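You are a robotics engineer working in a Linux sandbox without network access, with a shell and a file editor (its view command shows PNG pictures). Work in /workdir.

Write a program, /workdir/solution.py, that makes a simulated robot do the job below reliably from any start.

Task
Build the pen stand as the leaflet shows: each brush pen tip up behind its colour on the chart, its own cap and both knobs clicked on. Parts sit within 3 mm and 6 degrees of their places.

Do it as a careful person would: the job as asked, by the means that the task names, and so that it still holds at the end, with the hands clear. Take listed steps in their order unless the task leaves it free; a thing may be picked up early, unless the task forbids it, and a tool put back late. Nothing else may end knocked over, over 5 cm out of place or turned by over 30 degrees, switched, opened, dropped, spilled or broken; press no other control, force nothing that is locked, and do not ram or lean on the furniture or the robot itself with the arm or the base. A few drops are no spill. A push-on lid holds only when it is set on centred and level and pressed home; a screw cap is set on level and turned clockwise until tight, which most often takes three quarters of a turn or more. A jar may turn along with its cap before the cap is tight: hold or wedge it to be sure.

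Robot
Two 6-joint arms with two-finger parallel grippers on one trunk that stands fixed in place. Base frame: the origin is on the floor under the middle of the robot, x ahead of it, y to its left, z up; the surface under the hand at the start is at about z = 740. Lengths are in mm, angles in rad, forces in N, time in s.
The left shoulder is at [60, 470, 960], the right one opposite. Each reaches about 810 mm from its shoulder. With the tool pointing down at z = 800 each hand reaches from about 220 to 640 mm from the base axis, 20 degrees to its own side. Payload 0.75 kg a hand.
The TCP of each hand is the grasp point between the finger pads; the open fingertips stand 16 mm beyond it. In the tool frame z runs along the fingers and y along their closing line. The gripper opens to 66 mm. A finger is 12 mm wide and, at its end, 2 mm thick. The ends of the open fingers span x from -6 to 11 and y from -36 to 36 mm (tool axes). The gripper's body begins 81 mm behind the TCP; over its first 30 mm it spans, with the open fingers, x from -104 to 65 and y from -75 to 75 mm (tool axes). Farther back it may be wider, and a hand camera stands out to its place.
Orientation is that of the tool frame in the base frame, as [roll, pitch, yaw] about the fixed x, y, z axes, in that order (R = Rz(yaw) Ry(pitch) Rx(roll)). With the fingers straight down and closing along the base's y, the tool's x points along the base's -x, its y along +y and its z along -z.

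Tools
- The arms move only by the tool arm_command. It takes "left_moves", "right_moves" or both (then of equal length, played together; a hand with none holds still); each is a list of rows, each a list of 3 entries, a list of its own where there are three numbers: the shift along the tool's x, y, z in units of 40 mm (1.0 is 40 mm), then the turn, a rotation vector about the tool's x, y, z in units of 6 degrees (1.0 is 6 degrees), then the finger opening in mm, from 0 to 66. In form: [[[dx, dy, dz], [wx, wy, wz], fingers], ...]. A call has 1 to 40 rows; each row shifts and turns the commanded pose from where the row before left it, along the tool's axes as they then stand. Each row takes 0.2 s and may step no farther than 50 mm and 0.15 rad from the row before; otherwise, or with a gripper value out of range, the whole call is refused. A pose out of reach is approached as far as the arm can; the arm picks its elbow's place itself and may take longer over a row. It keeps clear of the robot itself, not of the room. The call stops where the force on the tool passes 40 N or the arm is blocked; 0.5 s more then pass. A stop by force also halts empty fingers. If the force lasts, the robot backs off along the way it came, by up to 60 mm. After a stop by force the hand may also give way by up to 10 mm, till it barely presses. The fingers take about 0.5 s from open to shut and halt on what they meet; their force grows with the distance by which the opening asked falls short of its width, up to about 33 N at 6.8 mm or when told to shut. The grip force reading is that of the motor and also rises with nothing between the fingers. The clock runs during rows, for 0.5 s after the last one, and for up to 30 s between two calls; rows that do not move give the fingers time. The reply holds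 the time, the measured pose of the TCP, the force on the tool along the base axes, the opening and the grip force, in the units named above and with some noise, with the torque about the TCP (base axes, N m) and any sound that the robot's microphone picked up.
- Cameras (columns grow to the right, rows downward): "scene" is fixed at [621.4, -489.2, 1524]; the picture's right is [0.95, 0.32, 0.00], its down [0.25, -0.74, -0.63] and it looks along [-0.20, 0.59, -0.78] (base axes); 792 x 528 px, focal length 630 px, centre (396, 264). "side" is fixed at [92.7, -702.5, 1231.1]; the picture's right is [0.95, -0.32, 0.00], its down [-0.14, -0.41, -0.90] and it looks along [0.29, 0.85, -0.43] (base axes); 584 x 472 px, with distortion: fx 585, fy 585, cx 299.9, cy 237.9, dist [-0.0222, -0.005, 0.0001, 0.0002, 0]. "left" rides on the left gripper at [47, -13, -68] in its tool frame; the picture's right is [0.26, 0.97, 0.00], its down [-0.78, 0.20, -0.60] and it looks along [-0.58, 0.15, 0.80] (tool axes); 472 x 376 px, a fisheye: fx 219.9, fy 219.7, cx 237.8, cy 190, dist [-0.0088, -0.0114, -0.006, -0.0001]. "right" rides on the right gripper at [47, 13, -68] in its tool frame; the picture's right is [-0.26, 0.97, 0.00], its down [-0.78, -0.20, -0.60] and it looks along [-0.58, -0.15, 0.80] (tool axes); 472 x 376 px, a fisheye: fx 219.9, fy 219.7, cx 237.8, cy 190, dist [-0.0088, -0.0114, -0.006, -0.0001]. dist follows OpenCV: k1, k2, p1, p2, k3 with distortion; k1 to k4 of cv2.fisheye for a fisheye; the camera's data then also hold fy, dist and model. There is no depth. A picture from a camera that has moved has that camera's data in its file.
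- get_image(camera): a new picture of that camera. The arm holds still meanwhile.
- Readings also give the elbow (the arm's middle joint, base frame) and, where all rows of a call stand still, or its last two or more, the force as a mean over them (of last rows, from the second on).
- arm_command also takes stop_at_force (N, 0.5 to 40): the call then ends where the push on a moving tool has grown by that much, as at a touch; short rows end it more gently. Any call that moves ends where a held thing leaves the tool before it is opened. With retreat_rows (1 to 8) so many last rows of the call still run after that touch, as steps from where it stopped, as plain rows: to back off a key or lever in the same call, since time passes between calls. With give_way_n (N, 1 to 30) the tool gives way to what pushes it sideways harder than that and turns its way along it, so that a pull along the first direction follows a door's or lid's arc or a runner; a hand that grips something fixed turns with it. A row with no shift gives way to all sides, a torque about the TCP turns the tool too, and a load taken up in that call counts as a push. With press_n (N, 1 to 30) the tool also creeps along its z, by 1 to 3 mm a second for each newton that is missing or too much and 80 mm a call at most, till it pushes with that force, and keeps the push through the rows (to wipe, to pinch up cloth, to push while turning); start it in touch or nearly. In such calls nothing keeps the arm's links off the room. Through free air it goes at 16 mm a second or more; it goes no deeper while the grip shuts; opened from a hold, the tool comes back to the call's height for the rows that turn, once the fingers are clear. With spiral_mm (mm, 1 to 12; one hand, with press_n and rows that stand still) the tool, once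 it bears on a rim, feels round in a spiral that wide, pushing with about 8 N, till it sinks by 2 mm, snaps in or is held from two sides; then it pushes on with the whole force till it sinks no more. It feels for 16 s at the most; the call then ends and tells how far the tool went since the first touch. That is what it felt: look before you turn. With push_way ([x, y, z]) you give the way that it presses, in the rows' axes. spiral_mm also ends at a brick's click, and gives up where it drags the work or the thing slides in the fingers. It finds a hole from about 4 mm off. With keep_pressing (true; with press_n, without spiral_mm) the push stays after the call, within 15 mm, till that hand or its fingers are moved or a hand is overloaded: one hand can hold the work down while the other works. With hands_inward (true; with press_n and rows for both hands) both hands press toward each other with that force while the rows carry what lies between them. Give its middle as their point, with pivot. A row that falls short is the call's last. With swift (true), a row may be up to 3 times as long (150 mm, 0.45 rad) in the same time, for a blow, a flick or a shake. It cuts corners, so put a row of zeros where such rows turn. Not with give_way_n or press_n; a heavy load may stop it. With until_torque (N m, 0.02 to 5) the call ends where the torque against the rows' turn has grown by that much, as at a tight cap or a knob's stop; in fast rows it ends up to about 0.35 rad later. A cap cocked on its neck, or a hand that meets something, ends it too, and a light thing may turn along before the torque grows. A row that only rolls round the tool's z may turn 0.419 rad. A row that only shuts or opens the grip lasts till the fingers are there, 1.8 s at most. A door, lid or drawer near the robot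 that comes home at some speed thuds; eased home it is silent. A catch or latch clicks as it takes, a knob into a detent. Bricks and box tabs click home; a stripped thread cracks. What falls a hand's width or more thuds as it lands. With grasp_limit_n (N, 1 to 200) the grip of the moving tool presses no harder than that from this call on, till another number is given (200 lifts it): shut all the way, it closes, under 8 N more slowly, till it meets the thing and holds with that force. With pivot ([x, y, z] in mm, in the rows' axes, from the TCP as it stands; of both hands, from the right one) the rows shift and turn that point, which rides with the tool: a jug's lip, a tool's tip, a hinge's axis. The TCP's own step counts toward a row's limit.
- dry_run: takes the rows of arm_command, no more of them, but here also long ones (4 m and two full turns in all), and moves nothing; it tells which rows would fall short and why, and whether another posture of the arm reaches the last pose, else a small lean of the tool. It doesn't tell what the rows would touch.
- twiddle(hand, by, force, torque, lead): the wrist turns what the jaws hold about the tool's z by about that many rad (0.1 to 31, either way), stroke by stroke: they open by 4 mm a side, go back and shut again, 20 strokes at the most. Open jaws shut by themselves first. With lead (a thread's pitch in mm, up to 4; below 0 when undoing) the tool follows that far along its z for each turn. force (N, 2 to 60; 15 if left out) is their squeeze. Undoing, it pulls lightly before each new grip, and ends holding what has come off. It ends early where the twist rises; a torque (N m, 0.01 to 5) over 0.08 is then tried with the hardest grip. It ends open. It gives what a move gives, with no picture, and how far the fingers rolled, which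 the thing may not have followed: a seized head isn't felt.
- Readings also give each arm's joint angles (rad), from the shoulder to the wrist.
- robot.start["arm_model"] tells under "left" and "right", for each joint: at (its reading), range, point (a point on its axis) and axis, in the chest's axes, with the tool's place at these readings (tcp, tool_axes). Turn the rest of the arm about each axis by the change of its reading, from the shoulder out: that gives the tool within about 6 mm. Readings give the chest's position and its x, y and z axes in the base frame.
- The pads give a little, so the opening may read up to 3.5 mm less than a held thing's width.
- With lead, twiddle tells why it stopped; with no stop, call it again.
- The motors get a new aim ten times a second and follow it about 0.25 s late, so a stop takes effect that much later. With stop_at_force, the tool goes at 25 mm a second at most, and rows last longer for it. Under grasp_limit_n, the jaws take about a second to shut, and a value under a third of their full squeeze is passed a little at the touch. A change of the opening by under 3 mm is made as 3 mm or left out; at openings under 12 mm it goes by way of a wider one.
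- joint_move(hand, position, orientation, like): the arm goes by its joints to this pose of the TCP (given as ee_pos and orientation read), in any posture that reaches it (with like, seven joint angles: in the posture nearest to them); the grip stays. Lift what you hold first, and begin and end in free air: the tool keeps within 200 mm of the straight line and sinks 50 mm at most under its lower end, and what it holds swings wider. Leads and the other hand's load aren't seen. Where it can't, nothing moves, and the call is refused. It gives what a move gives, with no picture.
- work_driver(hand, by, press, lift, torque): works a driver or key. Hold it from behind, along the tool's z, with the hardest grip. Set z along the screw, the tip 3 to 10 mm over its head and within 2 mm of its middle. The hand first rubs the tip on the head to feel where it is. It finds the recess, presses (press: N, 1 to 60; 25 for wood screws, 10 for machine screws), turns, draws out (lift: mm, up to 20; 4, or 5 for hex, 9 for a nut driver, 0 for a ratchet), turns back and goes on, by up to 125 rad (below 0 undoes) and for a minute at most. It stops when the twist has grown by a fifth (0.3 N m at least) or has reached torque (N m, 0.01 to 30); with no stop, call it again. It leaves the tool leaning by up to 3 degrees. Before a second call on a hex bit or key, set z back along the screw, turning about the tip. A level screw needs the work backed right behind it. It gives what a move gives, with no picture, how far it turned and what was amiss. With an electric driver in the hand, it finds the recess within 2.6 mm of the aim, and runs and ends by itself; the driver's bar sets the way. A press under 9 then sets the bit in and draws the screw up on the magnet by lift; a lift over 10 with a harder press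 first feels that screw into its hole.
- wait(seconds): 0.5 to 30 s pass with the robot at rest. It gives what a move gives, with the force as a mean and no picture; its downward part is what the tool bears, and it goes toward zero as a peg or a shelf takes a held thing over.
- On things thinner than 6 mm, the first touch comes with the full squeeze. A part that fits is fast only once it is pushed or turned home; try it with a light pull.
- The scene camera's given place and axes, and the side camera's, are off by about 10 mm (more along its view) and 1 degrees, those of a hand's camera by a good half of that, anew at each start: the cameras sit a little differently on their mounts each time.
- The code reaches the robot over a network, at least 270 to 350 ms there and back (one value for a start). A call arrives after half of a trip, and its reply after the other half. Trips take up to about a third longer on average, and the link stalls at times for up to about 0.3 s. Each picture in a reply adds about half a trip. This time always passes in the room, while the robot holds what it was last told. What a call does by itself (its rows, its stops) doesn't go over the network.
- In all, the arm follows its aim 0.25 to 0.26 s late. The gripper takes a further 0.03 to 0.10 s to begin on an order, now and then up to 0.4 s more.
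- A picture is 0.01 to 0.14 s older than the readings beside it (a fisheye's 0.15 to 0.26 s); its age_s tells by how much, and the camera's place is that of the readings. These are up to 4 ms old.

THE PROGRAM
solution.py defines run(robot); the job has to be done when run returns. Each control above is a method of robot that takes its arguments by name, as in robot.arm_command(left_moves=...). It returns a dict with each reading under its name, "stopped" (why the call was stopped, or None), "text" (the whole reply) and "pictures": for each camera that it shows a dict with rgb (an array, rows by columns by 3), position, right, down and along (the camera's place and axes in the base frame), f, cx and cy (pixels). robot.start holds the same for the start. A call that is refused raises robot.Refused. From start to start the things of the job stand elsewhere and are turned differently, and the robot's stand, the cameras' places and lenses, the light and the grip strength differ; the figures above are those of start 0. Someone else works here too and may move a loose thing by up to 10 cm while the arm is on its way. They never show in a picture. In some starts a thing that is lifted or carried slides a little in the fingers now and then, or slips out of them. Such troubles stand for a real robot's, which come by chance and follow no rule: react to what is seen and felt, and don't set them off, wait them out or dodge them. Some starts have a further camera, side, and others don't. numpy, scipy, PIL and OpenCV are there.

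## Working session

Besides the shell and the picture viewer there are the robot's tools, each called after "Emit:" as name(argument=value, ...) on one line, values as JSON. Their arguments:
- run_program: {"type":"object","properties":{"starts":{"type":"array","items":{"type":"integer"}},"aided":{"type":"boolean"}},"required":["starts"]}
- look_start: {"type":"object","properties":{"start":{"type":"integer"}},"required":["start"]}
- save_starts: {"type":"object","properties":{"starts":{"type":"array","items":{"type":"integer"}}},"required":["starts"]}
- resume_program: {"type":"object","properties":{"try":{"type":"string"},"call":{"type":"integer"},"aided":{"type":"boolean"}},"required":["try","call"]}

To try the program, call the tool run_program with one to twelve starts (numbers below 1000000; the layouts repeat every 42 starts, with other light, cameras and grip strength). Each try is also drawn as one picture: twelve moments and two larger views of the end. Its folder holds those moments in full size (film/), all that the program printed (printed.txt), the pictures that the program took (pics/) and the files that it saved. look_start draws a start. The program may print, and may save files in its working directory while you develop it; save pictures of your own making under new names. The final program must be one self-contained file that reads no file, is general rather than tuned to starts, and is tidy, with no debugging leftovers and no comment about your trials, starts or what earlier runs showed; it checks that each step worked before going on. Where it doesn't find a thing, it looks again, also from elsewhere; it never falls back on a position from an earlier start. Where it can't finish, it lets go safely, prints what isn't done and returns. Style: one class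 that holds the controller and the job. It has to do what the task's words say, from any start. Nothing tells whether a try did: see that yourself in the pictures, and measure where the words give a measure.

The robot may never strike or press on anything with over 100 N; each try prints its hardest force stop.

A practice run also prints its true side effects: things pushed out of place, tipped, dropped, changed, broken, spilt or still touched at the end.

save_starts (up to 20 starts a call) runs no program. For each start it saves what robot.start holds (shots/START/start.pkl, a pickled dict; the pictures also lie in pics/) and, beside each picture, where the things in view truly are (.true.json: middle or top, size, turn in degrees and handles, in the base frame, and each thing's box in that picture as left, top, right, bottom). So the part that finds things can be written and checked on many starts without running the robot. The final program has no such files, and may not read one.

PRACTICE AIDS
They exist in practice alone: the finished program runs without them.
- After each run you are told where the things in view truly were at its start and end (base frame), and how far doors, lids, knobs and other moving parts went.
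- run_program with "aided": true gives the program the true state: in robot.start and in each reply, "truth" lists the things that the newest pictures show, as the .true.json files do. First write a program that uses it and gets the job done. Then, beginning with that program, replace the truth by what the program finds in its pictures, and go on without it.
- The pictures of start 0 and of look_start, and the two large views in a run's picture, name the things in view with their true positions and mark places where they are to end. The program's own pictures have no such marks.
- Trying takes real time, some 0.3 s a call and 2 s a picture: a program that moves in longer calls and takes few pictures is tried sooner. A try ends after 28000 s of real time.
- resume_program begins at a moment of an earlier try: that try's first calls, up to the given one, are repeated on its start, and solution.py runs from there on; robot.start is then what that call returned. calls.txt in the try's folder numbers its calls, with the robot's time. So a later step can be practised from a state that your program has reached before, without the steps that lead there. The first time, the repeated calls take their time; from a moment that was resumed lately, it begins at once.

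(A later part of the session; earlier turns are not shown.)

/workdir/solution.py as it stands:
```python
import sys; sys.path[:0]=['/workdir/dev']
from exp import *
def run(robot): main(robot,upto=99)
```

```bash
cd /workdir; cat src/e_motion.py src/f_find.py
```

```text
    # ------------------------------------------------------------ moving

    def order(self, hand, aims, pace=35.0, **options):
        """Leads the motors' aim through joint angles. Gives why it stopped, if it did."""
        arm = self.arms[hand]
        rows, trail = [], [arm.aim]
        for aim in aims:
            for q in subdivided(hand, trail[-1], aim, pace):
                step = between(forward(hand, trail[-1]), forward(hand, q))
                rows.append([list(step[:3] / 40), list(np.degrees(step[3:]) / 6), arm.opening])
                trail.append(q)
        for first in range(0, len(rows), 40):
            self.reading = self.robot.arm_command(**{hand + "_moves": rows[first:first + 40]},
                                                  **options)
            self.adopt(self.reading)
            self.clicked |= any(sound in str(self.reading.get("heard")) for sound in ("snap", "click"))
            if self.reading["stopped"] or "press_n" in options:
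                arm.aim, arm.more_play = arm.q, 0.5 * arm.more_play
                return self.reading["stopped"]
        arm.aim = trail[-1]
        return None

    def aims(self, hand, path):
        """Aims past each of these true joint angles by what sag and friction take.

        Also gives the way that each joint turns last.
        """
        arm = self.arms[hand]
        q, aims, way = arm.q, [], np.zeros(6)
        for goal in path:
            change, q = goal - arm.offsets - q, goal - arm.offsets
            way = np.where(abs(change) > 0.0005, np.sign(change), way)
            ahead, back = play(hand, q) + arm.more_play
            aims.append(q - np.select([way > 0, way < 0], [ahead, back], (ahead + back) / 2))
        return aims, way

    def follow(self, hand, path, pace=35.0, learn=False):
        """Goes through true joint angles, and may learn from where the arm comes to rest."""
        arm = self.arms[hand]
        aims, way = self.aims(hand, path)
        stopped = self.order(hand, aims + aims[-1:], pace)
        if stopped:
            raise Trouble(f"the {hand} hand was {stopped}")
        if learn:
            gains = np.where([way > 0, way < 0], 0.45, 0.2) * abs(way)
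            arm.more_play += gains * np.clip(self.posture(hand) - path[-1], -0.015, 0.015)
        else:
            arm.more_play *= 0.8 if pace > 20 else 1

    def posture(self, hand):
        return self.arms[hand].q + self.arms[hand].offsets

    def glide(self, hand, goal, pace=10.0, learn=True):
        """Takes the tool straight to a pose."""
        tool = self.arms[hand].tool
        start, path = self.pose(tool), [self.posture(hand)]
        step = between(start, goal)
        count = int(max(abs(step / spread(pace, 3)))) + 1
        for k in range(1, count + 1):
            path.append(approach(hand, path[-1], start @ motion(step * k / count) @ inv(tool.local)))
        self.follow(hand, path[1:], 1.3 * pace + 8, learn)

    def steer(self, hand, node, goal, tolerance):
        """Brings the tool, or what it holds, to a pose. Gives by how much it is still off."""
        off = between(goal, self.pose(node))
        for _ in range(5):
            if (abs(off) < tolerance).all():
                break
            self.glide(hand, goal @ self.relation(node, self.arms[hand].tool)[0], 6)
            last, off = off, between(goal, self.pose(node))
            if norm(off[:3]) > 2.5 and norm((off - last)[:3]) < 0.6:
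                break
        return off

    def push(self, hand, force):
        """Presses straight down on what the tool touches, by aiming the soft joints past it."""
        arm, q = self.arms[hand], self.posture(hand)
        torques = jacobian(hand, q)[:3].T @ forward(hand, q)[2, :3] * -force
        ahead, back = play(hand, q) + arm.more_play
        slack = arm.q - (ahead + back) / 2
        full = slack + torques / STIFFNESS + np.tanh(torques / 500) * (back - ahead) / 2
        self.order(hand, [*np.linspace(slack, full, 7), full, full])
        self.relax(hand)

    def relax(self, hand):
        """Aims the motors at where the arm is, so that it presses on nothing."""
        arm = self.arms[hand]
        self.order(hand, [arm.q - (play(hand, arm.q) + arm.more_play).mean(0)] * 2)

    def set_fingers(self, hand, opening, squeeze=200):
        arm = self.arms[hand]
        arm.opening = float(opening)
        self.order(hand, [arm.aim + 1e-5] * 4, grasp_limit_n=squeeze)

    def anchor(self, hand):
        """Gives the motors a known aim again after a search has left it adrift."""
        arm = self.arms[hand]
        tool = forward(hand, arm.q)
        arm.aim, arm.adrift = arm.q, False
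        self.reading = self.robot.joint_move(
            hand=hand, position=tool[:3, 3].tolist(), like=np.insert(arm.q, 2, 0).tolist(),
            orientation=Rotation.from_matrix(tool[:3, :3]).as_euler("xyz").tolist())
        self.adopt(self.reading)

    def surroundings(self, hand, but=()):
        """All that a hand and its load must keep off."""
        arm = self.arms[hand]
        return gather(self.solids(but=[arm.tool, arm.holds, *but]) + self.furniture)

    def moving_solid(self, hand):
        arm = self.arms[hand]
        load = [(arm.holds.shape.solid, arm.holds.local)] if arm.holds else []
        return gather([(gripper(round(max(arm.width, arm.opening))), np.eye(4))] + load)

    def raised(self, hand, q, height):
        """A posture with the tool higher up, and drawn in where the reach ends."""
        tool = shift(z=height) @ forward(hand, q)
        wrist = apply(tool, (0, 0, -WRIST_TO_TCP)) - shoulder(hand)
        flat = np.hypot(*wrist[:2])
        room = np.sqrt(max((REACH - 10) ** 2 - wrist[2] ** 2, 0))
        higher = inverse(hand, shift(*wrist[:2] * min(room / flat - 1, 0)) @ tool)
        if higher is None or abs(higher - q).max() > 1:
            return q - (0, height / 500, 0, 0, 0, 0)
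        return higher

    def route(self, hand, goal):
        """A way through joint angles that keeps off everything, or None."""
        start, body, scene = self.posture(hand), self.moving_solid(hand), self.surroundings(hand)
        ends = [forward(hand, q) for q in (start, goal)]
        near = [clearance(body, end, scene) - 1.5 for end in ends]

        @lru_cache(maxsize=None)
        def margin(a, b):
            """The least gap along a leg, but for the stretches that leave a tight end."""
            least = np.inf
            for q in subdivided(hand, np.array(a), np.array(b), 18):
                tool = forward(hand, q)
                gap = clearance(body, tool, scene)
                if gap < min(there + max(0.1, 0.1 - there / 40) * norm((tool - end)[:3, 3])
                             for there, end in zip(near, ends)):
                    least = min(least, gap)
                if least < 4:
                    break
            return least

        ladders = [[q] + [self.raised(hand, q, height) for height in (40, 90, 160, 240)]
                   for q in (start, goal)]
        rungs = sorted(product(range(5), repeat=2), key=sum)
        for needed, detour, (up, down) in product((18, 10, 4), ([], [rest_posture(hand)]), rungs):
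            path = ladders[0][:up + 1] + detour + ladders[1][down::-1]
            if all(margin(tuple(a), tuple(b)) >= needed for a, b in zip(path, path[1:])):
                return [q for last, q in zip(path, path[1:]) if abs(q - last).max() > 1e-4]
        return None

    def travel(self, hand, goal):
        """Goes to a posture through free air, after the other hand has made way if need be."""
        if self.arms[hand].adrift:
            self.anchor(hand)
        path = self.route(hand, goal)
        if path is None and abs(self.posture(OTHER[hand]) - rest_posture(OTHER[hand])).max() > 0.1:
            aside = self.route(OTHER[hand], rest_posture(OTHER[hand]))
            if aside:
                self.follow(OTHER[hand], aside)
                path = self.route(hand, goal)
        if path is None:
            raise Trouble(f"no free way for the {hand} hand")
        if path:
            self.follow(hand, path)

    def rise(self, hand, least):
        """Lifts a hand by at least so much, and till it and its load are above the racks."""
        tool = self.pose(self.arms[hand].tool)
        lowest = apply(tool, self.moving_solid(hand).cloud)[:, 2].min()
        self.glide(hand, shift(z=max(least, TABLE + 45 - lowest)) @ tool, learn=False)

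    def rest(self, hand):
        if abs(self.posture(hand) - rest_posture(hand)).max() > 0.1:
            self.travel(hand, rest_posture(hand))

    # ------------------------------------------------------------ choosing where to look from

    def gaze(self, hand, point, heading, lean, roll, reach):
        """The tool's pose that has a point this far off, in the free part of the picture."""
        ahead = apply(self.arms[hand].camera.local, reach * unit(np.array([0, -0.4, 1])))
        return shift(*point) @ pointing(heading, lean, roll) @ shift(*-ahead)

    def vantage(self, hand, point, nodes, doubt, reaches, rolls=(0,), keep_off=()):
        """The posture from which a picture of these nodes leaves the least doubt, or None."""
        arm, belief, start = self.arms[hand], self.belief(), self.posture(hand)
        body = self.moving_solid(hand)
        scene = gather([(self.surroundings(hand), np.eye(4)), *keep_off])
        view = Record(hand=hand, lens=self.lenses[hand], rgb=self.lenses[hand]["rgb"])
        toward = np.degrees(np.arctan2(*(point - shoulder(hand))[1::-1]))
        best, least = None, np.inf
        for swing, lean, roll in product(range(-90, 91, 30), (10, 30, 48, 64), rolls):
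            for reach in reaches:
                tool = self.gaze(hand, point, toward + swing, lean, roll, reach)
                q = inverse(hand, tool)
                if (q is not None and apply(tool, body.cloud)[:, 2].min() > TABLE + 55
                        and clearance(body, tool, scene) > 22):
                    break
            else:
                continue
            self.suppose(hand, q - arm.offsets)
            for node in nodes:
                pose, rows = self.relation(arm.camera, node)
                edges = self.outline(view, node, pose)
                if edges:
                    design = design_matrix(*imaged(view, edges, pose)[1:])
                    self.narrow(rows, information(design, 0.5 * edges.worth))
            cost = doubt() + 0.08 * abs(q - start).max()
            self.believe(belief)
            if cost < least:
                best, least = q, cost
        return best

    # ------------------------------------------------------------ finding things

    def overview(self, hand, x, y, reach=270):
        """A picture from high above a place on the table."""
        point = np.array([x, y, TABLE])
        heading = np.degrees(np.arctan2(*(point - shoulder(hand))[1::-1])) / 2
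        for lean in range(0, 60, 8):
            q = inverse(hand, self.gaze(hand, point, heading, lean, 0, reach), REACH - 25)
            if q is not None:
                self.travel(hand, q)
                return self.take_view(hand)
        raise Trouble(f"the {hand} hand cannot look there")

    def evidence(self, views, material, height):
        """Over a grid on the table: how much the views show a material at this height."""
        total, count = np.zeros((2, *GRID.shape[:2]), np.float32)
        for view in views:
            if ("grid", height) not in view.maps:
                pixels = project(view, np.float32(apply(inv(view.pose), GRID + (0, 0, height))))
                view.maps["grid", height] = pixels, sample(view.free, pixels)
            pixels, free = view.maps["grid", height]
            total += sample(likeness(view, material), pixels) * free
            count += free
        return total / (count + 0.3)

    def candidates(self, shape, views, count):
        """Resting poses in which a shape agrees with the colours in the views, best first."""
        levels, found = {}, []
        for rest in shape.rests:
            upright = shape.round and rest[2, 2] > 0.9
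            yaws = [0] if upright else radians(np.arange(0, 360, 10 if shape.round else 3))
            scores = np.zeros((len(yaws), *GRID.shape[:2]), np.float32)
            for score, yaw in zip(scores, yaws):
                for material, weight, points in shape.spots:
                    for x, y, z in apply(turn("z", yaw) @ rest, points):
                        level = material, TABLE + 6 * max(round(z / 6), 0)
                        if level not in levels:
                            levels[level] = np.pad(self.evidence(views, *level), 60)
                        i, j = 60 + round(x / CELL), 60 + round(y / CELL)
                        score += (weight / len(points)
                                  * levels[level][i:i + len(score), j:j + score.shape[1]])
            best = scores.max(0)
            peaks = np.argwhere((best == cv2.dilate(best, np.ones((7, 7)))) & (best > 0.08))
            found += [(best[i, j], shift(*GRID[i, j, :2], TABLE)
                       @ turn("z", yaws[scores[:, i, j].argmax()]) @ rest) for i, j in peaks]
        return sorted(found, key=lambda pair: -pair[0])[:count]

    def rematch(self, view, node, enough=0.55):
        """Fits a node to an earlier picture."""
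        self.adopt(view.reading)
        share = self.match(view, node, enough)
        view.pose = self.pose(self.arms[view.hand].camera)
        return share

    def survey(self):
        """Pictures of the whole table."""
        views = []
        for hand in sorted(HANDS, key=lambda hand: abs(self.pose(self.arms[hand].tool)[1, 3])):
            self.rest(OTHER[hand])
            for x, y in ((620, 100), (470, 70), (310, 90), (310, 320), (470, 330), (620, 330)):
                views.append(self.overview(hand, x, -SIDE[hand] * y))
        return views

    def fit_fingers(self, hand, views):
        """Places a camera by its own fingers, in the mean of its pictures, where glare fades."""
        view = self.new_view(hand, self.lenses[hand], self.reading)
        view.rgb = np.mean([view.rgb] + [v.rgb for v in views if v.hand == hand], 0)
        for enough in (0.95, 0.9, 0.85, 0.8, 0.7):
            if (self.match(view, self.arms[hand].tool, enough) or 0) >= enough:
                return

    def find_foot(self, views):
        """Looks for the foot picture by picture, as these do not agree before calibration."""
        results = []
        for view in views:
            self.prepare(view)
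            before = self.belief()
            for (_, pose), flip in product(self.candidates(FOOT, [view], 2), (0, 1)):
                guess = pose @ turn("z", flip * np.pi) @ shift(y=-2 * ROW_Y * flip)
                self.assume(self.foot, None, guess, spread((14, 14, 0.5), (0.2, 0.2, 3)))
                share = self.match(view, self.foot, 0.85) or 0
                pose, _ = self.relation(self.arms[view.hand].camera, self.foot)
                edges = self.outline(view, self.foot, pose)
                if share >= 0.85 and edges and len(edges.points) > 200:
                    results.append((share, self.belief()))
                self.believe(before)
            if results and max(share for share, _ in results) > 0.97:
                break
        if results:
            self.believe(max(results, key=lambda result: result[0])[1])
        self.adopt(self.reading)
        return bool(results)

    def calibrate(self):
        """Surveys the table, and learns the robot's errors from its fingers and from the foot."""
        views = self.survey()
        for hand in HANDS:
            self.fit_fingers(hand, views)
        unknown = self.cov.copy()
        if not self.find_foot(views[7:8] + views[1:2] + views):
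            for hand, x, y in product(HANDS, (400, 540), (-100, 30, 160)):
                self.rest(OTHER[hand])
                if self.find_foot([self.overview(hand, x, y, 240)]):
                    break
            else:
                raise Trouble("the foot is not to be seen")
        for view in sorted(views, key=lambda view: norm((view.pose - self.foot.local)[:3, 3])):
            self.rematch(view, self.foot, 0.95)
        self.adopt(self.reading)
        close = []
        for hand in (views[-1].hand, views[0].hand):
            at = self.arms[hand].joints.at
            self.rest(OTHER[hand])
            for reach in (240, 200, 170, 170):
                q = self.vantage(hand, self.pose(self.foot)[:3, 3], [self.foot],
                                 lambda: np.linalg.slogdet(self.cov[at, at])[1],
                                 (reach, reach + 60), rolls=(-70, 0, 70))
                if q is not None:
                    self.travel(hand, q)
                    close.append(self.take_view(hand))
                    self.match(close[-1], self.foot, 0.8)
        # A second pass, starting near the answer, is free of the first one's rough guesses.
        self.cov = unknown
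        self.loosen(self.foot, spread((20, 20, 0.5), (0.2, 0.2, 4)))
        for view in close + views:
            self.rematch(view, self.foot, 0.8)
        for view in views:
            self.prepare(view)
        self.adopt(self.reading)
        return views

    def find(self, part, views):
        """Searches pictures for a part that lies or stands somewhere. Gives whether it is there."""
        part.parent = part.local = None
        others = gather(self.solids())
        results = []
        for score, pose in self.candidates(part.shape, views, 14):
            middle = apply(pose, part.shape.solid.cloud.mean(0))
            if distance(middle[None], others)[0] < 2 or len(results) == 5:
                continue
            before = self.belief()
            self.assume(part, None, pose, resting_error(part.shape, pose, 3, 4))
            shares = []
            for view in sorted(views, key=lambda view: norm(view.pose[:3, 3] - middle)):
                share = self.rematch(view, part, 0.6) if len(shares) < 4 else None
                shares += [] if share is None else [share]
            agreement = sum(sorted(shares)[-3:]) / (min(len(shares), 3) + 0.2)
            results.append((agreement + score, agreement, score, self.belief()))
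            self.believe(before)
        self.results = results
        results = [result for result in results if result[1] > 0.55]
        if results:
            self.believe(max(results, key=lambda result: result[0])[-1])
        self.adopt(self.reading)
        return bool(results)
```

```bash
cd /workdir; cat src/g_plan.py src/h_work.py
```

```text
    # ------------------------------------------------------------ planning

    def station(self, shape, pose, entry=0.0, tilts=(0,), spins=None):
        """A place for a part, with the turns from there that serve as well."""
        angles = range(0, 360, 15 if shape.round else 180 if shape is DECK else 360)
        spins = spins or [turn("z", radians(angle)) for angle in angles]
        return Record(pose=pose, on_foot=inv(self.pose(self.foot)) @ pose, entry=entry, holds={},
                      turns=list(product(spins, tilts)))

    @staticmethod
    def holds(station, hand, grip):
        """The ways for a hand to have a grip on a part at a station, the handiest first."""
        if (hand, grip) not in station.holds:
            found = station.holds[hand, grip] = []
            for spin, tilt in station.turns:
                tool = station.pose @ spin @ grip.pose
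                if tilt:
                    pivot = frame(station.pose[:3, :3], apply(tool, (0, 0, 10)))
                    tool = pivot @ turn("x", radians(tilt)) @ inv(pivot) @ tool
                handy = tool[2, 2] < 0.1 + grip.slack / 10 and spin[2, 0] * grip.pose[0, 3] <= 0
                q = inverse(hand, tool, REACH + grip.slack) if handy else None
                if q is not None:
                    span = norm(apply(tool, (0, 0, -WRIST_TO_TCP)) - shoulder(hand))
                    cost = (np.exp((span - REACH) / 15) + np.exp((0.4 - q[4]) / 0.15)
                            + np.exp((q[4] - 2.1) / 0.1) + 0.1 * (q[3] ** 2 + q[5] ** 2)
                            + (1 + tool[2, 2]) + tilt ** 2 / 40)
                    found.append(Record(hand=hand, grip=grip, station=station, spin=spin,
                                        tool=tool, q=q, cost=cost, gape=None,
                                        on_part=inv(station.pose) @ tool))
            found.sort(key=lambda hold: hold.cost)
        return station.holds[hand, grip]

    @staticmethod
    def backed_off(tool, way):
        """The tool's pose on its way from a hold: back along its fingers and upward."""
        return shift(*way * unit((0, 0, 0.6) - tool[:3, 2])) @ tool

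    def check_room(self, hold, scene):
        """Chooses how wide the fingers open for a hold, and adds what tightness costs."""
        grip, entry = hold.grip, hold.station.entry
        tools = [hold.tool, self.backed_off(hold.tool, 15), self.backed_off(hold.tool, 55),
                 shift(z=entry / 2 + 8) @ hold.tool, shift(z=entry + 25) @ hold.tool]
        hold.gape, cost = 0, np.inf
        postures = [inverse(hold.hand, tool, REACH + 4 + grip.slack) for tool in tools]
        if all(q is not None and abs(q - hold.q).max() < 1.2 for q in postures):
            body = gather([(gripper(grip.width + 8, fingers=False), np.eye(4))])
            room = min(clearance(body, tool, scene) for tool in tools)
            for gape in (16, 10, 6) if room > 4 - grip.slack else ():
                fingers = gather([(gripper(grip.width + gape, False), np.eye(4))])
                gap = min(clearance(fingers, tool, scene) for tool in tools)
                price = 6 / gape + np.exp((8 - room) / 4) + 1.5 * np.exp(-gap / 1.2)
                if gap > -1 - grip.slack and price < cost:
                    hold.gape, cost = gape, price
        hold.cost += cost

    def best_hold(self, station, hand, grip, scene, limit):
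        best = None
        for hold in self.holds(station, hand, grip):
            if hold.gape is None and hold.cost < limit:
                self.check_room(hold, scene)
            if hold.cost < limit:
                best, limit = hold, hold.cost
        return best

    def best_leg(self, stations, options, scene):
        """The hand and grip that best serve at all these stations: their cost, and the holds."""
        bounds = [(grip.cost + sum(min((hold.cost for hold in self.holds(station, hand, grip)),
                                       default=np.inf) for station in stations), hand, grip)
                  for hand, grip in options]
        best, limit = [], 40.0
        for bound, hand, grip in sorted(bounds, key=lambda entry: entry[0]):
            holds, cost = [], grip.cost
            for station in stations if bound < limit else ():
                hold = self.best_hold(station, hand, grip, scene, limit - cost)
                if not hold:
                    break
                holds, cost = holds + [hold], cost + hold.cost
            if len(holds) == len(stations):
                best, limit = holds, cost
        return (limit if best else np.inf), best

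    def stopovers(self, part, scene):
        """Places between the arms where a part can wait for another grip."""
        shape, foot = part.shape, self.pose(self.foot)
        if shape is PILLAR:
            return [self.station(shape, foot @ shift(x, ROW_Y, -PEG_LENGTH), PEG_LENGTH)
                    for x in PEN_X[1::2]]
        if not shape.round:
            return []
        spots = np.array(list(product(foot[0, 3] + np.arange(-220, -50, 12),
                                      foot[1, 3] + np.arange(-270, 100, 12), [TABLE + 4])))
        rests = [turn("z", yaw) @ shift(-68, 0, 7) @ LYING for yaw in radians((-50, 0, 50))]
        stations = []
        for rest in rests if part in self.pens else [np.eye(4)]:
            body = apply(rest, shape.solid.cloud)[::9] * (1, 1, 0)
            room = np.min([np.minimum(distance(spots + at, scene), 30) for at in body], 0)
            room[spots[:, 0] + body[:, 0].min() < foot[0, 3] - 235] = 0
            worth = room - 0.1 * np.hypot(spots[:, 0] - 200, 1.5 * spots[:, 1])
            for _ in range(2 if part in self.pens else 3):
                if (room > 12).any():
                    spot = spots[np.argmax(np.where(room > 12, worth, -np.inf))]
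                    stations.append(self.station(shape, shift(*spot[:2], TABLE) @ rest))
                    room[norm(spots - spot, axis=1) < 60] = 0
        return stations

    def obstacles(self, part):
        tools = [arm.tool for arm in self.arms.values()]
        return gather(self.solids(but=[part, *tools]) + self.furniture)

    def plan(self, part, goal):
        """The next hold on a part's way to a goal: to take it or, if it is held, to put it."""
        scene, anyhow = self.obstacles(part), list(product(HANDS, part.shape.grips))
        hand = self.holder(part)
        if hand:
            width = self.arms[hand].grip.width
            start, options = [], [(hand, Record(pose=inv(part.local), width=width, cost=0, slack=3))]
        else:
            tilts = (0, -4, 4, -8, 8, -13, 13, -18, 18) if part is self.chart else (0,)
            start, options = [self.station(part.shape, self.pose(part), 12, tilts)], anyhow
        least, best = self.best_leg(start + [goal], options, scene)
        for stop in self.stopovers(part, scene) if least > 14 else ():
            cost, holds = self.best_leg(start + [stop], options, scene)
            if cost + 4 < least:
                cost += 4 + min(self.best_leg([stop, goal], anyhow, scene)[0], 50)
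                if cost < least:
                    least, best = cost, holds
        if not best:
            raise Trouble(f"no grip takes the {part.name} to its place")
        return best[0]

    # ------------------------------------------------------------ taking and putting

    def look(self, hand, *nodes):
        """Learns from a new picture. Gives for each node if it is there, or None if unseen."""
        view = self.take_view(hand)
        shares = [self.match(view, node) for node in nodes]
        return [None if share is None else bool(share >= 0.55) for share in shares]

    def holder(self, part):
        return next((hand for hand, arm in self.arms.items() if arm.holds is part), None)

    def travel_to(self, hand, tool):
        q = inverse(hand, tool, REACH + 8)
        if q is None:
            raise Trouble(f"the {hand} arm does not reach there")
        self.rest(OTHER[hand])
        self.travel(hand, q)

    def take(self, part, hold):
        hand, arm, width = hold.hand, self.arms[hold.hand], hold.grip.width

        def tool(way):
            return self.backed_off(self.pose(part) @ hold.on_part, way)

        arm.opening = min(width + 30, OPEN)
        self.travel_to(hand, tool(55))
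        self.loosen(part, resting_error(part.shape, self.pose(part), 1, 0.7, 0.2))
        seen = self.look(hand, part)
        arm.opening = width + hold.gape
        if seen != [False]:
            self.glide(hand, tool(22), 12)
            seen += self.look(hand, part)
        if False in seen or True not in seen:
            raise Lost(part)
        off = self.steer(hand, arm.tool, tool(0), spread((1.8, 1.5, 1.5), 2))
        if (abs(off) > spread((4, 3, 4), 4)).any():
            raise Trouble(f"the {hand} hand does not get to the {part.name}")
        self.set_fingers(hand, 0)
        held = inv(self.pose(arm.tool)) @ self.pose(part) @ hold.spin
        off = between(inv(hold.grip.pose), held) * (1, 0, 1, 0, 1, 0)
        self.assume(part, arm.tool, inv(hold.grip.pose) @ motion(off), np.zeros(6))
        arm.holds, arm.grip = part, hold.grip
        self.check_grip(hand)
        self.allow_slip(hand, 0.7, 1.0, sideways=0.3)
        self.rise(hand, hold.station.entry + 8)
        self.track(hand)

    def check_grip(self, hand):
        arm = self.arms[hand]
        if not max(arm.grip.width - 4.5, 1.5) < arm.width < arm.grip.width + 3:
            raise Lost(arm.holds)

    def allow_slip(self, hand, mm, degrees, sideways=0.05):
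        """Admits that a held part may have slid or pivoted between the finger pads."""
        part = self.arms[hand].holds
        carry = adjoint(inv(part.local) @ shift(2.5, 0, 8))
        # A stubby part has no lever to pivot by.
        degrees *= min(np.ptp(part.shape.solid.cloud, axis=0).max() / 70, 1) ** 2
        error = spread((mm, sideways, mm), (2 * sideways, degrees, 2 * sideways))
        carry[5] *= not part.shape.round
        self.cov[part.at, part.at] += carry @ np.diag(error ** 2) @ carry.T

    def track(self, hand, *landmarks, eye=None):
        """Measures anew how a part sits in a hand and, by the landmarks, where the foot is."""
        part = self.arms[hand].holds
        self.check_grip(hand)
        view = self.take_view(eye or hand)
        shares = [self.match(view, node, 0.65) for node in landmarks]
        if shares and shares[0] is not None and max(share or 0 for share in shares) < 0.45:
            raise Lost(self.foot)
        before, fits = self.belief(), []
        for mm, degrees, unlikely in ((0.15, 0.25, 0), (2, 0.5, 0.05), (2, 4, 0.12), (7, 12, 0.2)):
            self.allow_slip(hand, mm, degrees)
            share = self.match(view, part, 0.6) or 0
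            if share >= 0.6:
                fits.append((share - unlikely, self.belief()))
            self.believe(before)
            if share > 0.88:
                break
        if fits:
            self.believe(max(fits, key=lambda fit: fit[0])[1])
        elif eye is None:
            self.allow_slip(hand, 1, 2)
        self.note('track', view, part, landmarks, [round(float(f[0]), 2) for f in fits])

    def doubt(self, part):
        """How unsure it is, in mm, where the end of a held part is over the foot."""
        _, rows = self.relation(self.foot, part)
        lever = 0 if part.shape.round else 100
        weights = np.square([1, 1, 0.5, 25, 25 + lever / 3, lever])
        return np.sqrt(np.diag(rows @ self.cov @ rows.T) @ weights)

    def landmarks(self):
        return [node for node in (self.foot, self.deck) if self.foot in (node, node.parent)]

    def watch(self, part, hold):
        """Has the other hand's camera measure a held part over its place."""
        other = OTHER[hold.hand]
        self.arms[other].opening = OPEN
        point = apply(hold.station.pose, (0, 0, hold.station.entry + 15))
        q = self.vantage(other, point, [part, *self.landmarks()], lambda: 3 * self.doubt(part),
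                         (150, 200, 270, 350), keep_off=[(self.moving_solid(hold.hand), hold.tool)])
        if q is not None and self.route(other, q):
            self.travel(other, q)
            self.track(hold.hand, *self.landmarks(), eye=other)

    def seat_of(self, hold, height=0.0):
        """The pose of a held part at a height over its station."""
        return shift(z=height) @ self.pose(self.foot) @ hold.station.on_foot @ hold.spin

    def height(self, part, hold):
        """How far the held part still has to go down, where it is gripped."""
        return (self.pose(self.arms[hold.hand].tool) - self.seat_of(hold) @ inv(part.local))[2, 3]

    def sink(self, part, hold, rims, floor=-6.0):
        """Lowers a held part till it bears on something, by short steps where it may touch."""
        height = self.height(part, hold)
        while height > floor + 1:
            ahead = max([rim for rim in rims if rim < height + 3], default=0)
            goal = max(min(height - 4, ahead + 3), floor)
            self.glide(hold.hand, self.seat_of(hold, goal) @ inv(part.local), 6, learn=False)
            self.note('down', part, self.seat_of(hold))
            last, height = height, self.height(part, hold)
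            if last - height < 0.35 * min(last - goal, 4):
                break
        return height

    def put(self, part, hold):
        """Sets a held part into a station and lets go of it."""
        hand, entry = hold.hand, hold.station.entry
        self.loosen(self.foot, spread((0.4, 0.4, 0), (0, 0, 0.1)))
        self.travel_to(hand, self.seat_of(hold, entry + 25) @ inv(part.local))
        self.track(hand, *self.landmarks())
        if abs(between(hold.grip.pose, inv(part.local)) / spread(4, 6)).max() > 1:
            raise Trouble(f"the {part.name} slid in the fingers")
        self.glide(hand, self.seat_of(hold, entry + 10) @ inv(part.local))
        self.track(hand, *self.landmarks())
        if entry:
            self.insert(part, hold)
            self.release(hand, hold.gape)
        else:
            self.sink(part, hold, ())
            self.release(hand, hold.gape)
            rest = self.seat_of(hold)
            rest[:2, 3] = part.local[:2, 3]
            self.assume(part, None, rest, resting_error(part.shape, rest, 2, 3))

    def insert(self, part, hold):
        """Leads a held part into or onto its seat, feeling round each rim that it meets."""
        hand, shape, height = hold.hand, part.shape, hold.station.entry
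        floor, home = 0 if part is self.chart else -6, shape.snap + 3
        tolerance = spread((0.8, 0.8, 2), (0.9, 0.9, 3 if shape.round else 0.35))
        self.clicked = False
        for attempt in range(4):
            if attempt:
                self.allow_slip(hand, 0.7, 2)
                self.glide(hand, shift(z=7) @ self.pose(self.arms[hand].tool), learn=False)
                self.track(hand, *self.landmarks())
                height = min(rim for rim in (*shape.rims, hold.station.entry)
                             if rim > min(height - 5, hold.station.entry - 1))
            if self.doubt(part) > (0.7 if attempt else 1.3):
                self.watch(part, hold)
            self.steer(hand, part, self.seat_of(hold, height + 4), tolerance)
            self.note('above', part, self.seat_of(hold, height + 4))
            height = self.sink(part, hold, shape.rims, floor)
            if height > home:
                self.feel_in(hand)
                self.note('felt', part, self.seat_of(hold))
                sank, height = height - self.height(part, hold), self.height(part, hold)
                if sank > 2:
                    height = self.sink(part, hold, shape.rims, floor)
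            if height < home:
                break
        else:
            raise Trouble(f"the {part.name} does not go in")
        if part is self.chart:
            to_the_end = shift(-np.sign(hold.spin[2, 0]) * 6.5)
            self.glide(hand, self.seat_of(hold) @ to_the_end @ inv(part.local), 3, learn=False)
            self.note('down', part, self.seat_of(hold))
        for force in (12, 20, 28) if shape.snap else ():
            if not self.clicked:
                self.push(hand, force)
                self.note('down', part, self.seat_of(hold))
        self.relax(hand)

    def feel_in(self, hand):
        """Searches round a rim under light pressure till the held part sinks in."""
        arm = self.arms[hand]
        down = -self.pose(arm.tool)[2, :3]
        arm.adrift = not self.order(hand, [arm.aim] * 2, press_n=4, spiral_mm=3,
                                    push_way=down.tolist())
        self.loosen(self.foot, spread((0.6, 0.6, 0), (0, 0, 0.2)))
        self.allow_slip(hand, 0.7, 1.5)
        self.track(hand, *self.landmarks())

    def release(self, hand, gape, unevenness=3.0):
        """Eases the grip so that the part settles, opens the fingers and backs off."""
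        arm = self.arms[hand]
        part, pose = arm.holds, self.pose(arm.holds)
        self.set_fingers(hand, 0, 2)
        self.set_fingers(hand, arm.grip.width + gape)
        arm.holds = None
        self.assume(part, None, pose, resting_error(part.shape, pose, 2, 3, unevenness))
        self.loosen(self.foot, spread((1, 1, 0), (0, 0, 0.3)))
        self.glide(hand, self.backed_off(self.pose(arm.tool), 55), learn=False)

    def nudge(self, part):
        """Presses on top of a part with shut fingertips, harder each time, till it clicks."""
        station = self.station(part.shape, self.pose(part))
        _, holds = self.best_leg([station], product(HANDS, part.shape.nudges), self.obstacles(part))
        if not holds:
            raise Trouble(f"no finger reaches the top of the {part.name}")
        hand, arm = holds[0].hand, self.arms[holds[0].hand]

        def tool(height):
            return shift(z=height) @ self.pose(part) @ holds[0].on_part

        arm.opening = 0.0
        self.travel_to(hand, tool(22))
        self.look(hand, *self.landmarks(), part)
        self.steer(hand, arm.tool, tool(5), spread(1.3, 3))
        self.glide(hand, tool(-2), 4, learn=False)
        for force in (14, 22, 30):
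            if not self.clicked:
                self.push(hand, force)
                self.note('push', force, self.clicked, between(tool(0), self.pose(arm.tool))[:3])
        self.rise(hand, 30)
        self.loosen(self.foot, spread((1, 1, 0), (0, 0, 0.3)))
        return hand
```

```bash
cd /workdir; cat src/i_job.py src/z_run.py build.py dev/ed.py dev/tap.py dev/n.sh
```

```text
    # ------------------------------------------------------------ the job

    def furnish(self):
        """Marks the racks, the leaflet's easel and the ground beside the kit as taken."""
        found = [part for part in self.parts if part.local is not None]
        self.furniture = [(part.shape.rack, part.local) for part in found
                          if part.shape.rack and part.local[2, 3] > TABLE + 2.5
                          and (part not in self.pens or part.local[2, 3] > TABLE + 13)]
        x, y = self.foot.local[:2, 3]
        cloud = np.vstack([apply(part.local, part.shape.solid.cloud) for part in found])
        right, left = cloud[:, 1].min() - 35, cloud[:, 1].max() + 35
        beside = cloud[(cloud[:, 0] > x + 140) & (cloud[:, 1] < y - 150), 1]
        edge = beside.max(initial=y - 330) + 20
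        easel = (oblong(x + 160, x + 400, edge, y + 280, 0), oblong(x + 315, x + 400, edge, y + 280, 270))
        zones = solid(easel, block(x - 260, x + 400, left, 900, 0, 35),
                      block(x - 30, x + 400, left + 40, 900, 0, 115),
                      block(x - 260, x + 400, -900, right, 0, 40),
                      block(x + 40, x + 400, -900, right, 0, 60), pitch=20)
        self.furniture.append((zones, shift(z=TABLE)))
        knobs = [knob.local[:3, 3] for knob in self.knobs if knob in found and knob.local[2, 3] > TABLE + 10]
        if len(knobs) == 2:
            dx, dy, _ = (knobs[0] - knobs[1]) * np.sign(knobs[0][1] - knobs[1][1])
            self.furniture.append((KNOB_RACK, shift(*np.mean(knobs, 0)) @ turn("z", -np.arctan2(dx, dy))))
        caps = np.array([cap.local[:2, 3] for cap in self.caps
                         if cap in found and cap.local[2, 2] > 0.9 and cap.local[2, 3] > TABLE + 5])
        if len(caps) > 1:
            caps = caps[np.argsort(caps[:, 1])]
            way, span = unit(caps[-1] - caps[0]), round(norm(caps[-1] - caps[0]) / 40)
            for k in range(span - 6, 7):
                self.furniture.append((PEG, shift(*caps[0] + 40 * k * way, TABLE)
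                                       @ turn("z", -np.arctan2(*way))))

    def look_around(self, x, y):
        """Close pictures of a place on the table, from the nearer hand."""
        hand = min(HANDS, key=lambda hand: (bool(self.arms[hand].holds), y * SIDE[hand]))
        self.arms[hand].opening = OPEN
        self.rest(OTHER[hand])
        views = [self.overview(hand, x + dx, y + dy, 215) for dx, dy in ((-30, -45), (30, 0), (-30, 45))]
        for view in views:
            self.prepare(view)
        self.adopt(self.reading)
        return views

    def locate(self, part, places):
        """Finds a part: around some likely places first, then all over the table."""
        for x, y in places:
            if self.find(part, self.look_around(x, y)):
                return
        views = self.survey()
        for view in views:
            self.prepare(view)
        if not self.find(part, views):
            raise Trouble(f"the {part.name} is not to be seen")

    def locate_foot(self):
        """Finds the foot again after it was moved, by guesses ever farther from where it was."""
        last, fits = self.foot.local, []
        offsets = sorted(product(range(-120, 121, 24), repeat=2), key=norm)
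        for view in self.look_around(*last[:2, 3]):
            self.adopt(view.reading)
            before = self.belief()
            for x, y in offsets:
                self.assume(self.foot, None, last @ shift(x, y), spread((12, 12, 0.3), (0.1, 0.1, 6)))
                share = self.match(view, self.foot, 0.8) or 0
                if share >= 0.8:
                    fits.append((share + (self.match(view, self.foot, 0.8) or 0), self.belief()))
                self.believe(before)
                if fits and fits[-1][0] > 1.92:
                    break
            if fits:
                self.believe(max(fits, key=lambda fit: fit[0])[1])
                break
        self.adopt(self.reading)
        if not fits:
            raise Trouble("the foot is not to be seen")

    def explore(self):
        views = self.calibrate()
        parts = [self.deck, self.chart, *self.pens, *self.pillars, *self.knobs, *self.caps]
        missing = [part for part in parts if not self.find(part, views)]
        self.note('missing', [p.name for p in missing])
        for part in missing:
            self.locate(part, [pose[:2, 3] for _, pose in self.candidates(part.shape, views, 3)])
        self.furnish()

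    def recover(self, trouble):
        """Gets the hands clear after a step went wrong, and finds again what was lost."""
        lost = trouble.part if isinstance(trouble, Lost) else None
        last = self.pose(lost) if lost else None
        for hand, arm in self.arms.items():
            if arm.holds and arm.holds is lost:
                self.set_fingers(hand, arm.grip.width + 10)
                arm.holds = None
            tool = self.pose(arm.tool)
            if clearance(self.moving_solid(hand), tool, self.surroundings(hand)) < 15:
                self.rise(hand, arm.holds.shape.entry + 20 if arm.holds else 40)
        if lost is self.foot:
            self.locate_foot()
        elif lost:
            lost.parent = lost.local = None
            self.locate(lost, [last[:2, 3]])

    def seated(self, part, place, hand):
        """Checks by sight that a part sits at its place on the foot."""
        self.assume(part, self.foot, place, spread((0.6, 0.6, 2.5), (0.8, 0.8, 0 if part.shape.round else 0.2)))
        seen = self.look(hand, *self.landmarks()[:1], part)[-1]
        off = between(place, part.local)
        self.note('seated', part.name, seen, off[:3], np.degrees(off[3:]), self.clicked)
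        return seen

    def install(self, part, place):
        """Takes a part to its place on the foot, over stopovers and mishaps."""
        for _ in range(10):
            try:
                goal = self.station(part.shape, self.pose(self.foot) @ place, part.shape.entry,
                                    spins=CHART_ENTRIES if part is self.chart else None)
                hold = self.plan(part, goal)
                self.note('plan', part, hold, hold.station is goal)
                if not self.holder(part):
                    self.take(part, hold)
                    continue
                self.put(part, hold)
                if hold.station is not goal:
                    continue
                place = place if part is self.chart else place @ hold.spin
                if self.seated(part, place, hold.hand) is False:
                    raise Lost(part)
                if part.shape.snap and not self.clicked:
                    self.seated(part, place, self.nudge(part))
                return
            except Trouble as trouble:
                self.note('TROUBLE', trouble)
                self.recover(trouble)
        raise Trouble(f"the {part.name} is not in its place")

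    def steps(self):
        """The parts and their places on the foot, in the order of the leaflet."""
        ends = sorted(PILLAR_X, key=lambda x: x * self.foot.local[1, 0])
        pillars, knobs = (sorted(pair, key=lambda part: part.local[1, 3])
                          for pair in (self.pillars, self.knobs))
        return ([(pillar, shift(x, ROW_Y, -PEG_LENGTH)) for pillar, x in zip(pillars, ends)][::-1]
                + [(self.deck, shift(0, ROW_Y, DECK_Z))]
                + [(knob, shift(x, ROW_Y, DECK_Z + DECK_THICKNESS)) for knob, x in zip(knobs, ends)][::-1]
                + [(self.chart, shift(0, SLOT_Y, -HOLE_DEPTH))]
                + [(pen, shift(x, ROW_Y, -HOLE_DEPTH)) for pen, x in zip(self.pens, PEN_X)]
                + [(cap, shift(x, ROW_Y, 112 - HOLE_DEPTH)) for cap, x in zip(self.caps, PEN_X)])

    def build(self):
        self.explore()
        for part, place in self.steps():
            self.install(part, place)
        for hand in HANDS:
            self.rest(hand)
def run(robot):
    PenStand(robot).build()
import glob,sys
s=''.join(open(f).read() for f in sorted(glob.glob('/workdir/src/[a-y]_*.py')))
s=s.rstrip('\n')+'\n\n\n'+open('/workdir/src/z_run.py').read()
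open('/workdir/dev/core.py','w').write(s)
if len(sys.argv)>1: open('/workdir/solution.py','w').write(s)
print(len(s.splitlines()),'lines')
import glob
def sub(a,b,f=None,n=1):
    fs=[x for x in sorted(glob.glob('/workdir/src/*.py')) if a in open(x).read()]
    assert len(fs)==1,(fs,a)
    s=open(fs[0]).read(); assert n!=1 or s.count(a)==1,(s.count(a),a); open(fs[0],'w').write(s.replace(a,b))
def method(name,text):
    import re
    for x in sorted(glob.glob('/workdir/src/*.py')):
        s=open(x).read(); m=re.search(r'^    def '+name+r'\(.*?(?=^    (def |@|# ---)|\Z)',s,re.S|re.M)
        if m: open(x,'w').write(s[:m.start()]+(text.strip('\n')+'\n\n' if text else '')+s[m.end():]); return
    assert 0,name
import sys; sys.path[:0]=['/workdir','/workdir/dev']
import pickle, time, traceback
from dbg import *
class Tap:
    def __init__(s,robot): s.robot=robot; s.start=robot.start; s.Refused=robot.Refused; s.log=[]; s.n=0; s.spent=0
    def __getattr__(s,name):
        def call(**kw):
            t=time.time(); r=getattr(s.robot,name)(**kw); s.n+=1; s.spent+=time.time()-t
            c=dict(r)
            if c.get('pictures'): c['pictures']={k:{**p,'rgb':cv2.imencode('.png',p['rgb'])[1]} for k,p in c['pictures'].items()}
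            s.log.append((name,kw,c)); return r
        return call
    def dump(s,**more): pickle.dump(dict(start=s.start,log=s.log,**more),open('log.pkl','wb'))
def load(run):
    D=pickle.load(open(f'/workdir/runs/{run}/log.pkl','rb')); return D
def unpack(r):
    r=dict(r)
    if r.get('pictures'): r['pictures']={k:{**p,'rgb':cv2.imdecode(p['rgb'],1)} for k,p in r['pictures'].items()}
    return r
class Replay:
    class Refused(Exception): pass
    def __init__(s,D): s.start=D['start']; s.log=D['log']; s.n=0
    def __getattr__(s,name):
        def call(**kw):
            if s.n>=len(s.log): raise EOFError
            n,k,r=s.log[s.n]; s.n+=1
            assert n==name,(s.n,n,name)
            return unpack(r)
        return call
#!/bin/bash
# n.sh RUN a b
awk -v a=$2 -v b=$3 '{n=substr($1,2)+0} n>=a && n<=b' /workdir/runs/$1/notes.txt | cut -c1-${4:-190}
```

```bash
cd /workdir; python3 build.py
```

```text
1797 lines
```

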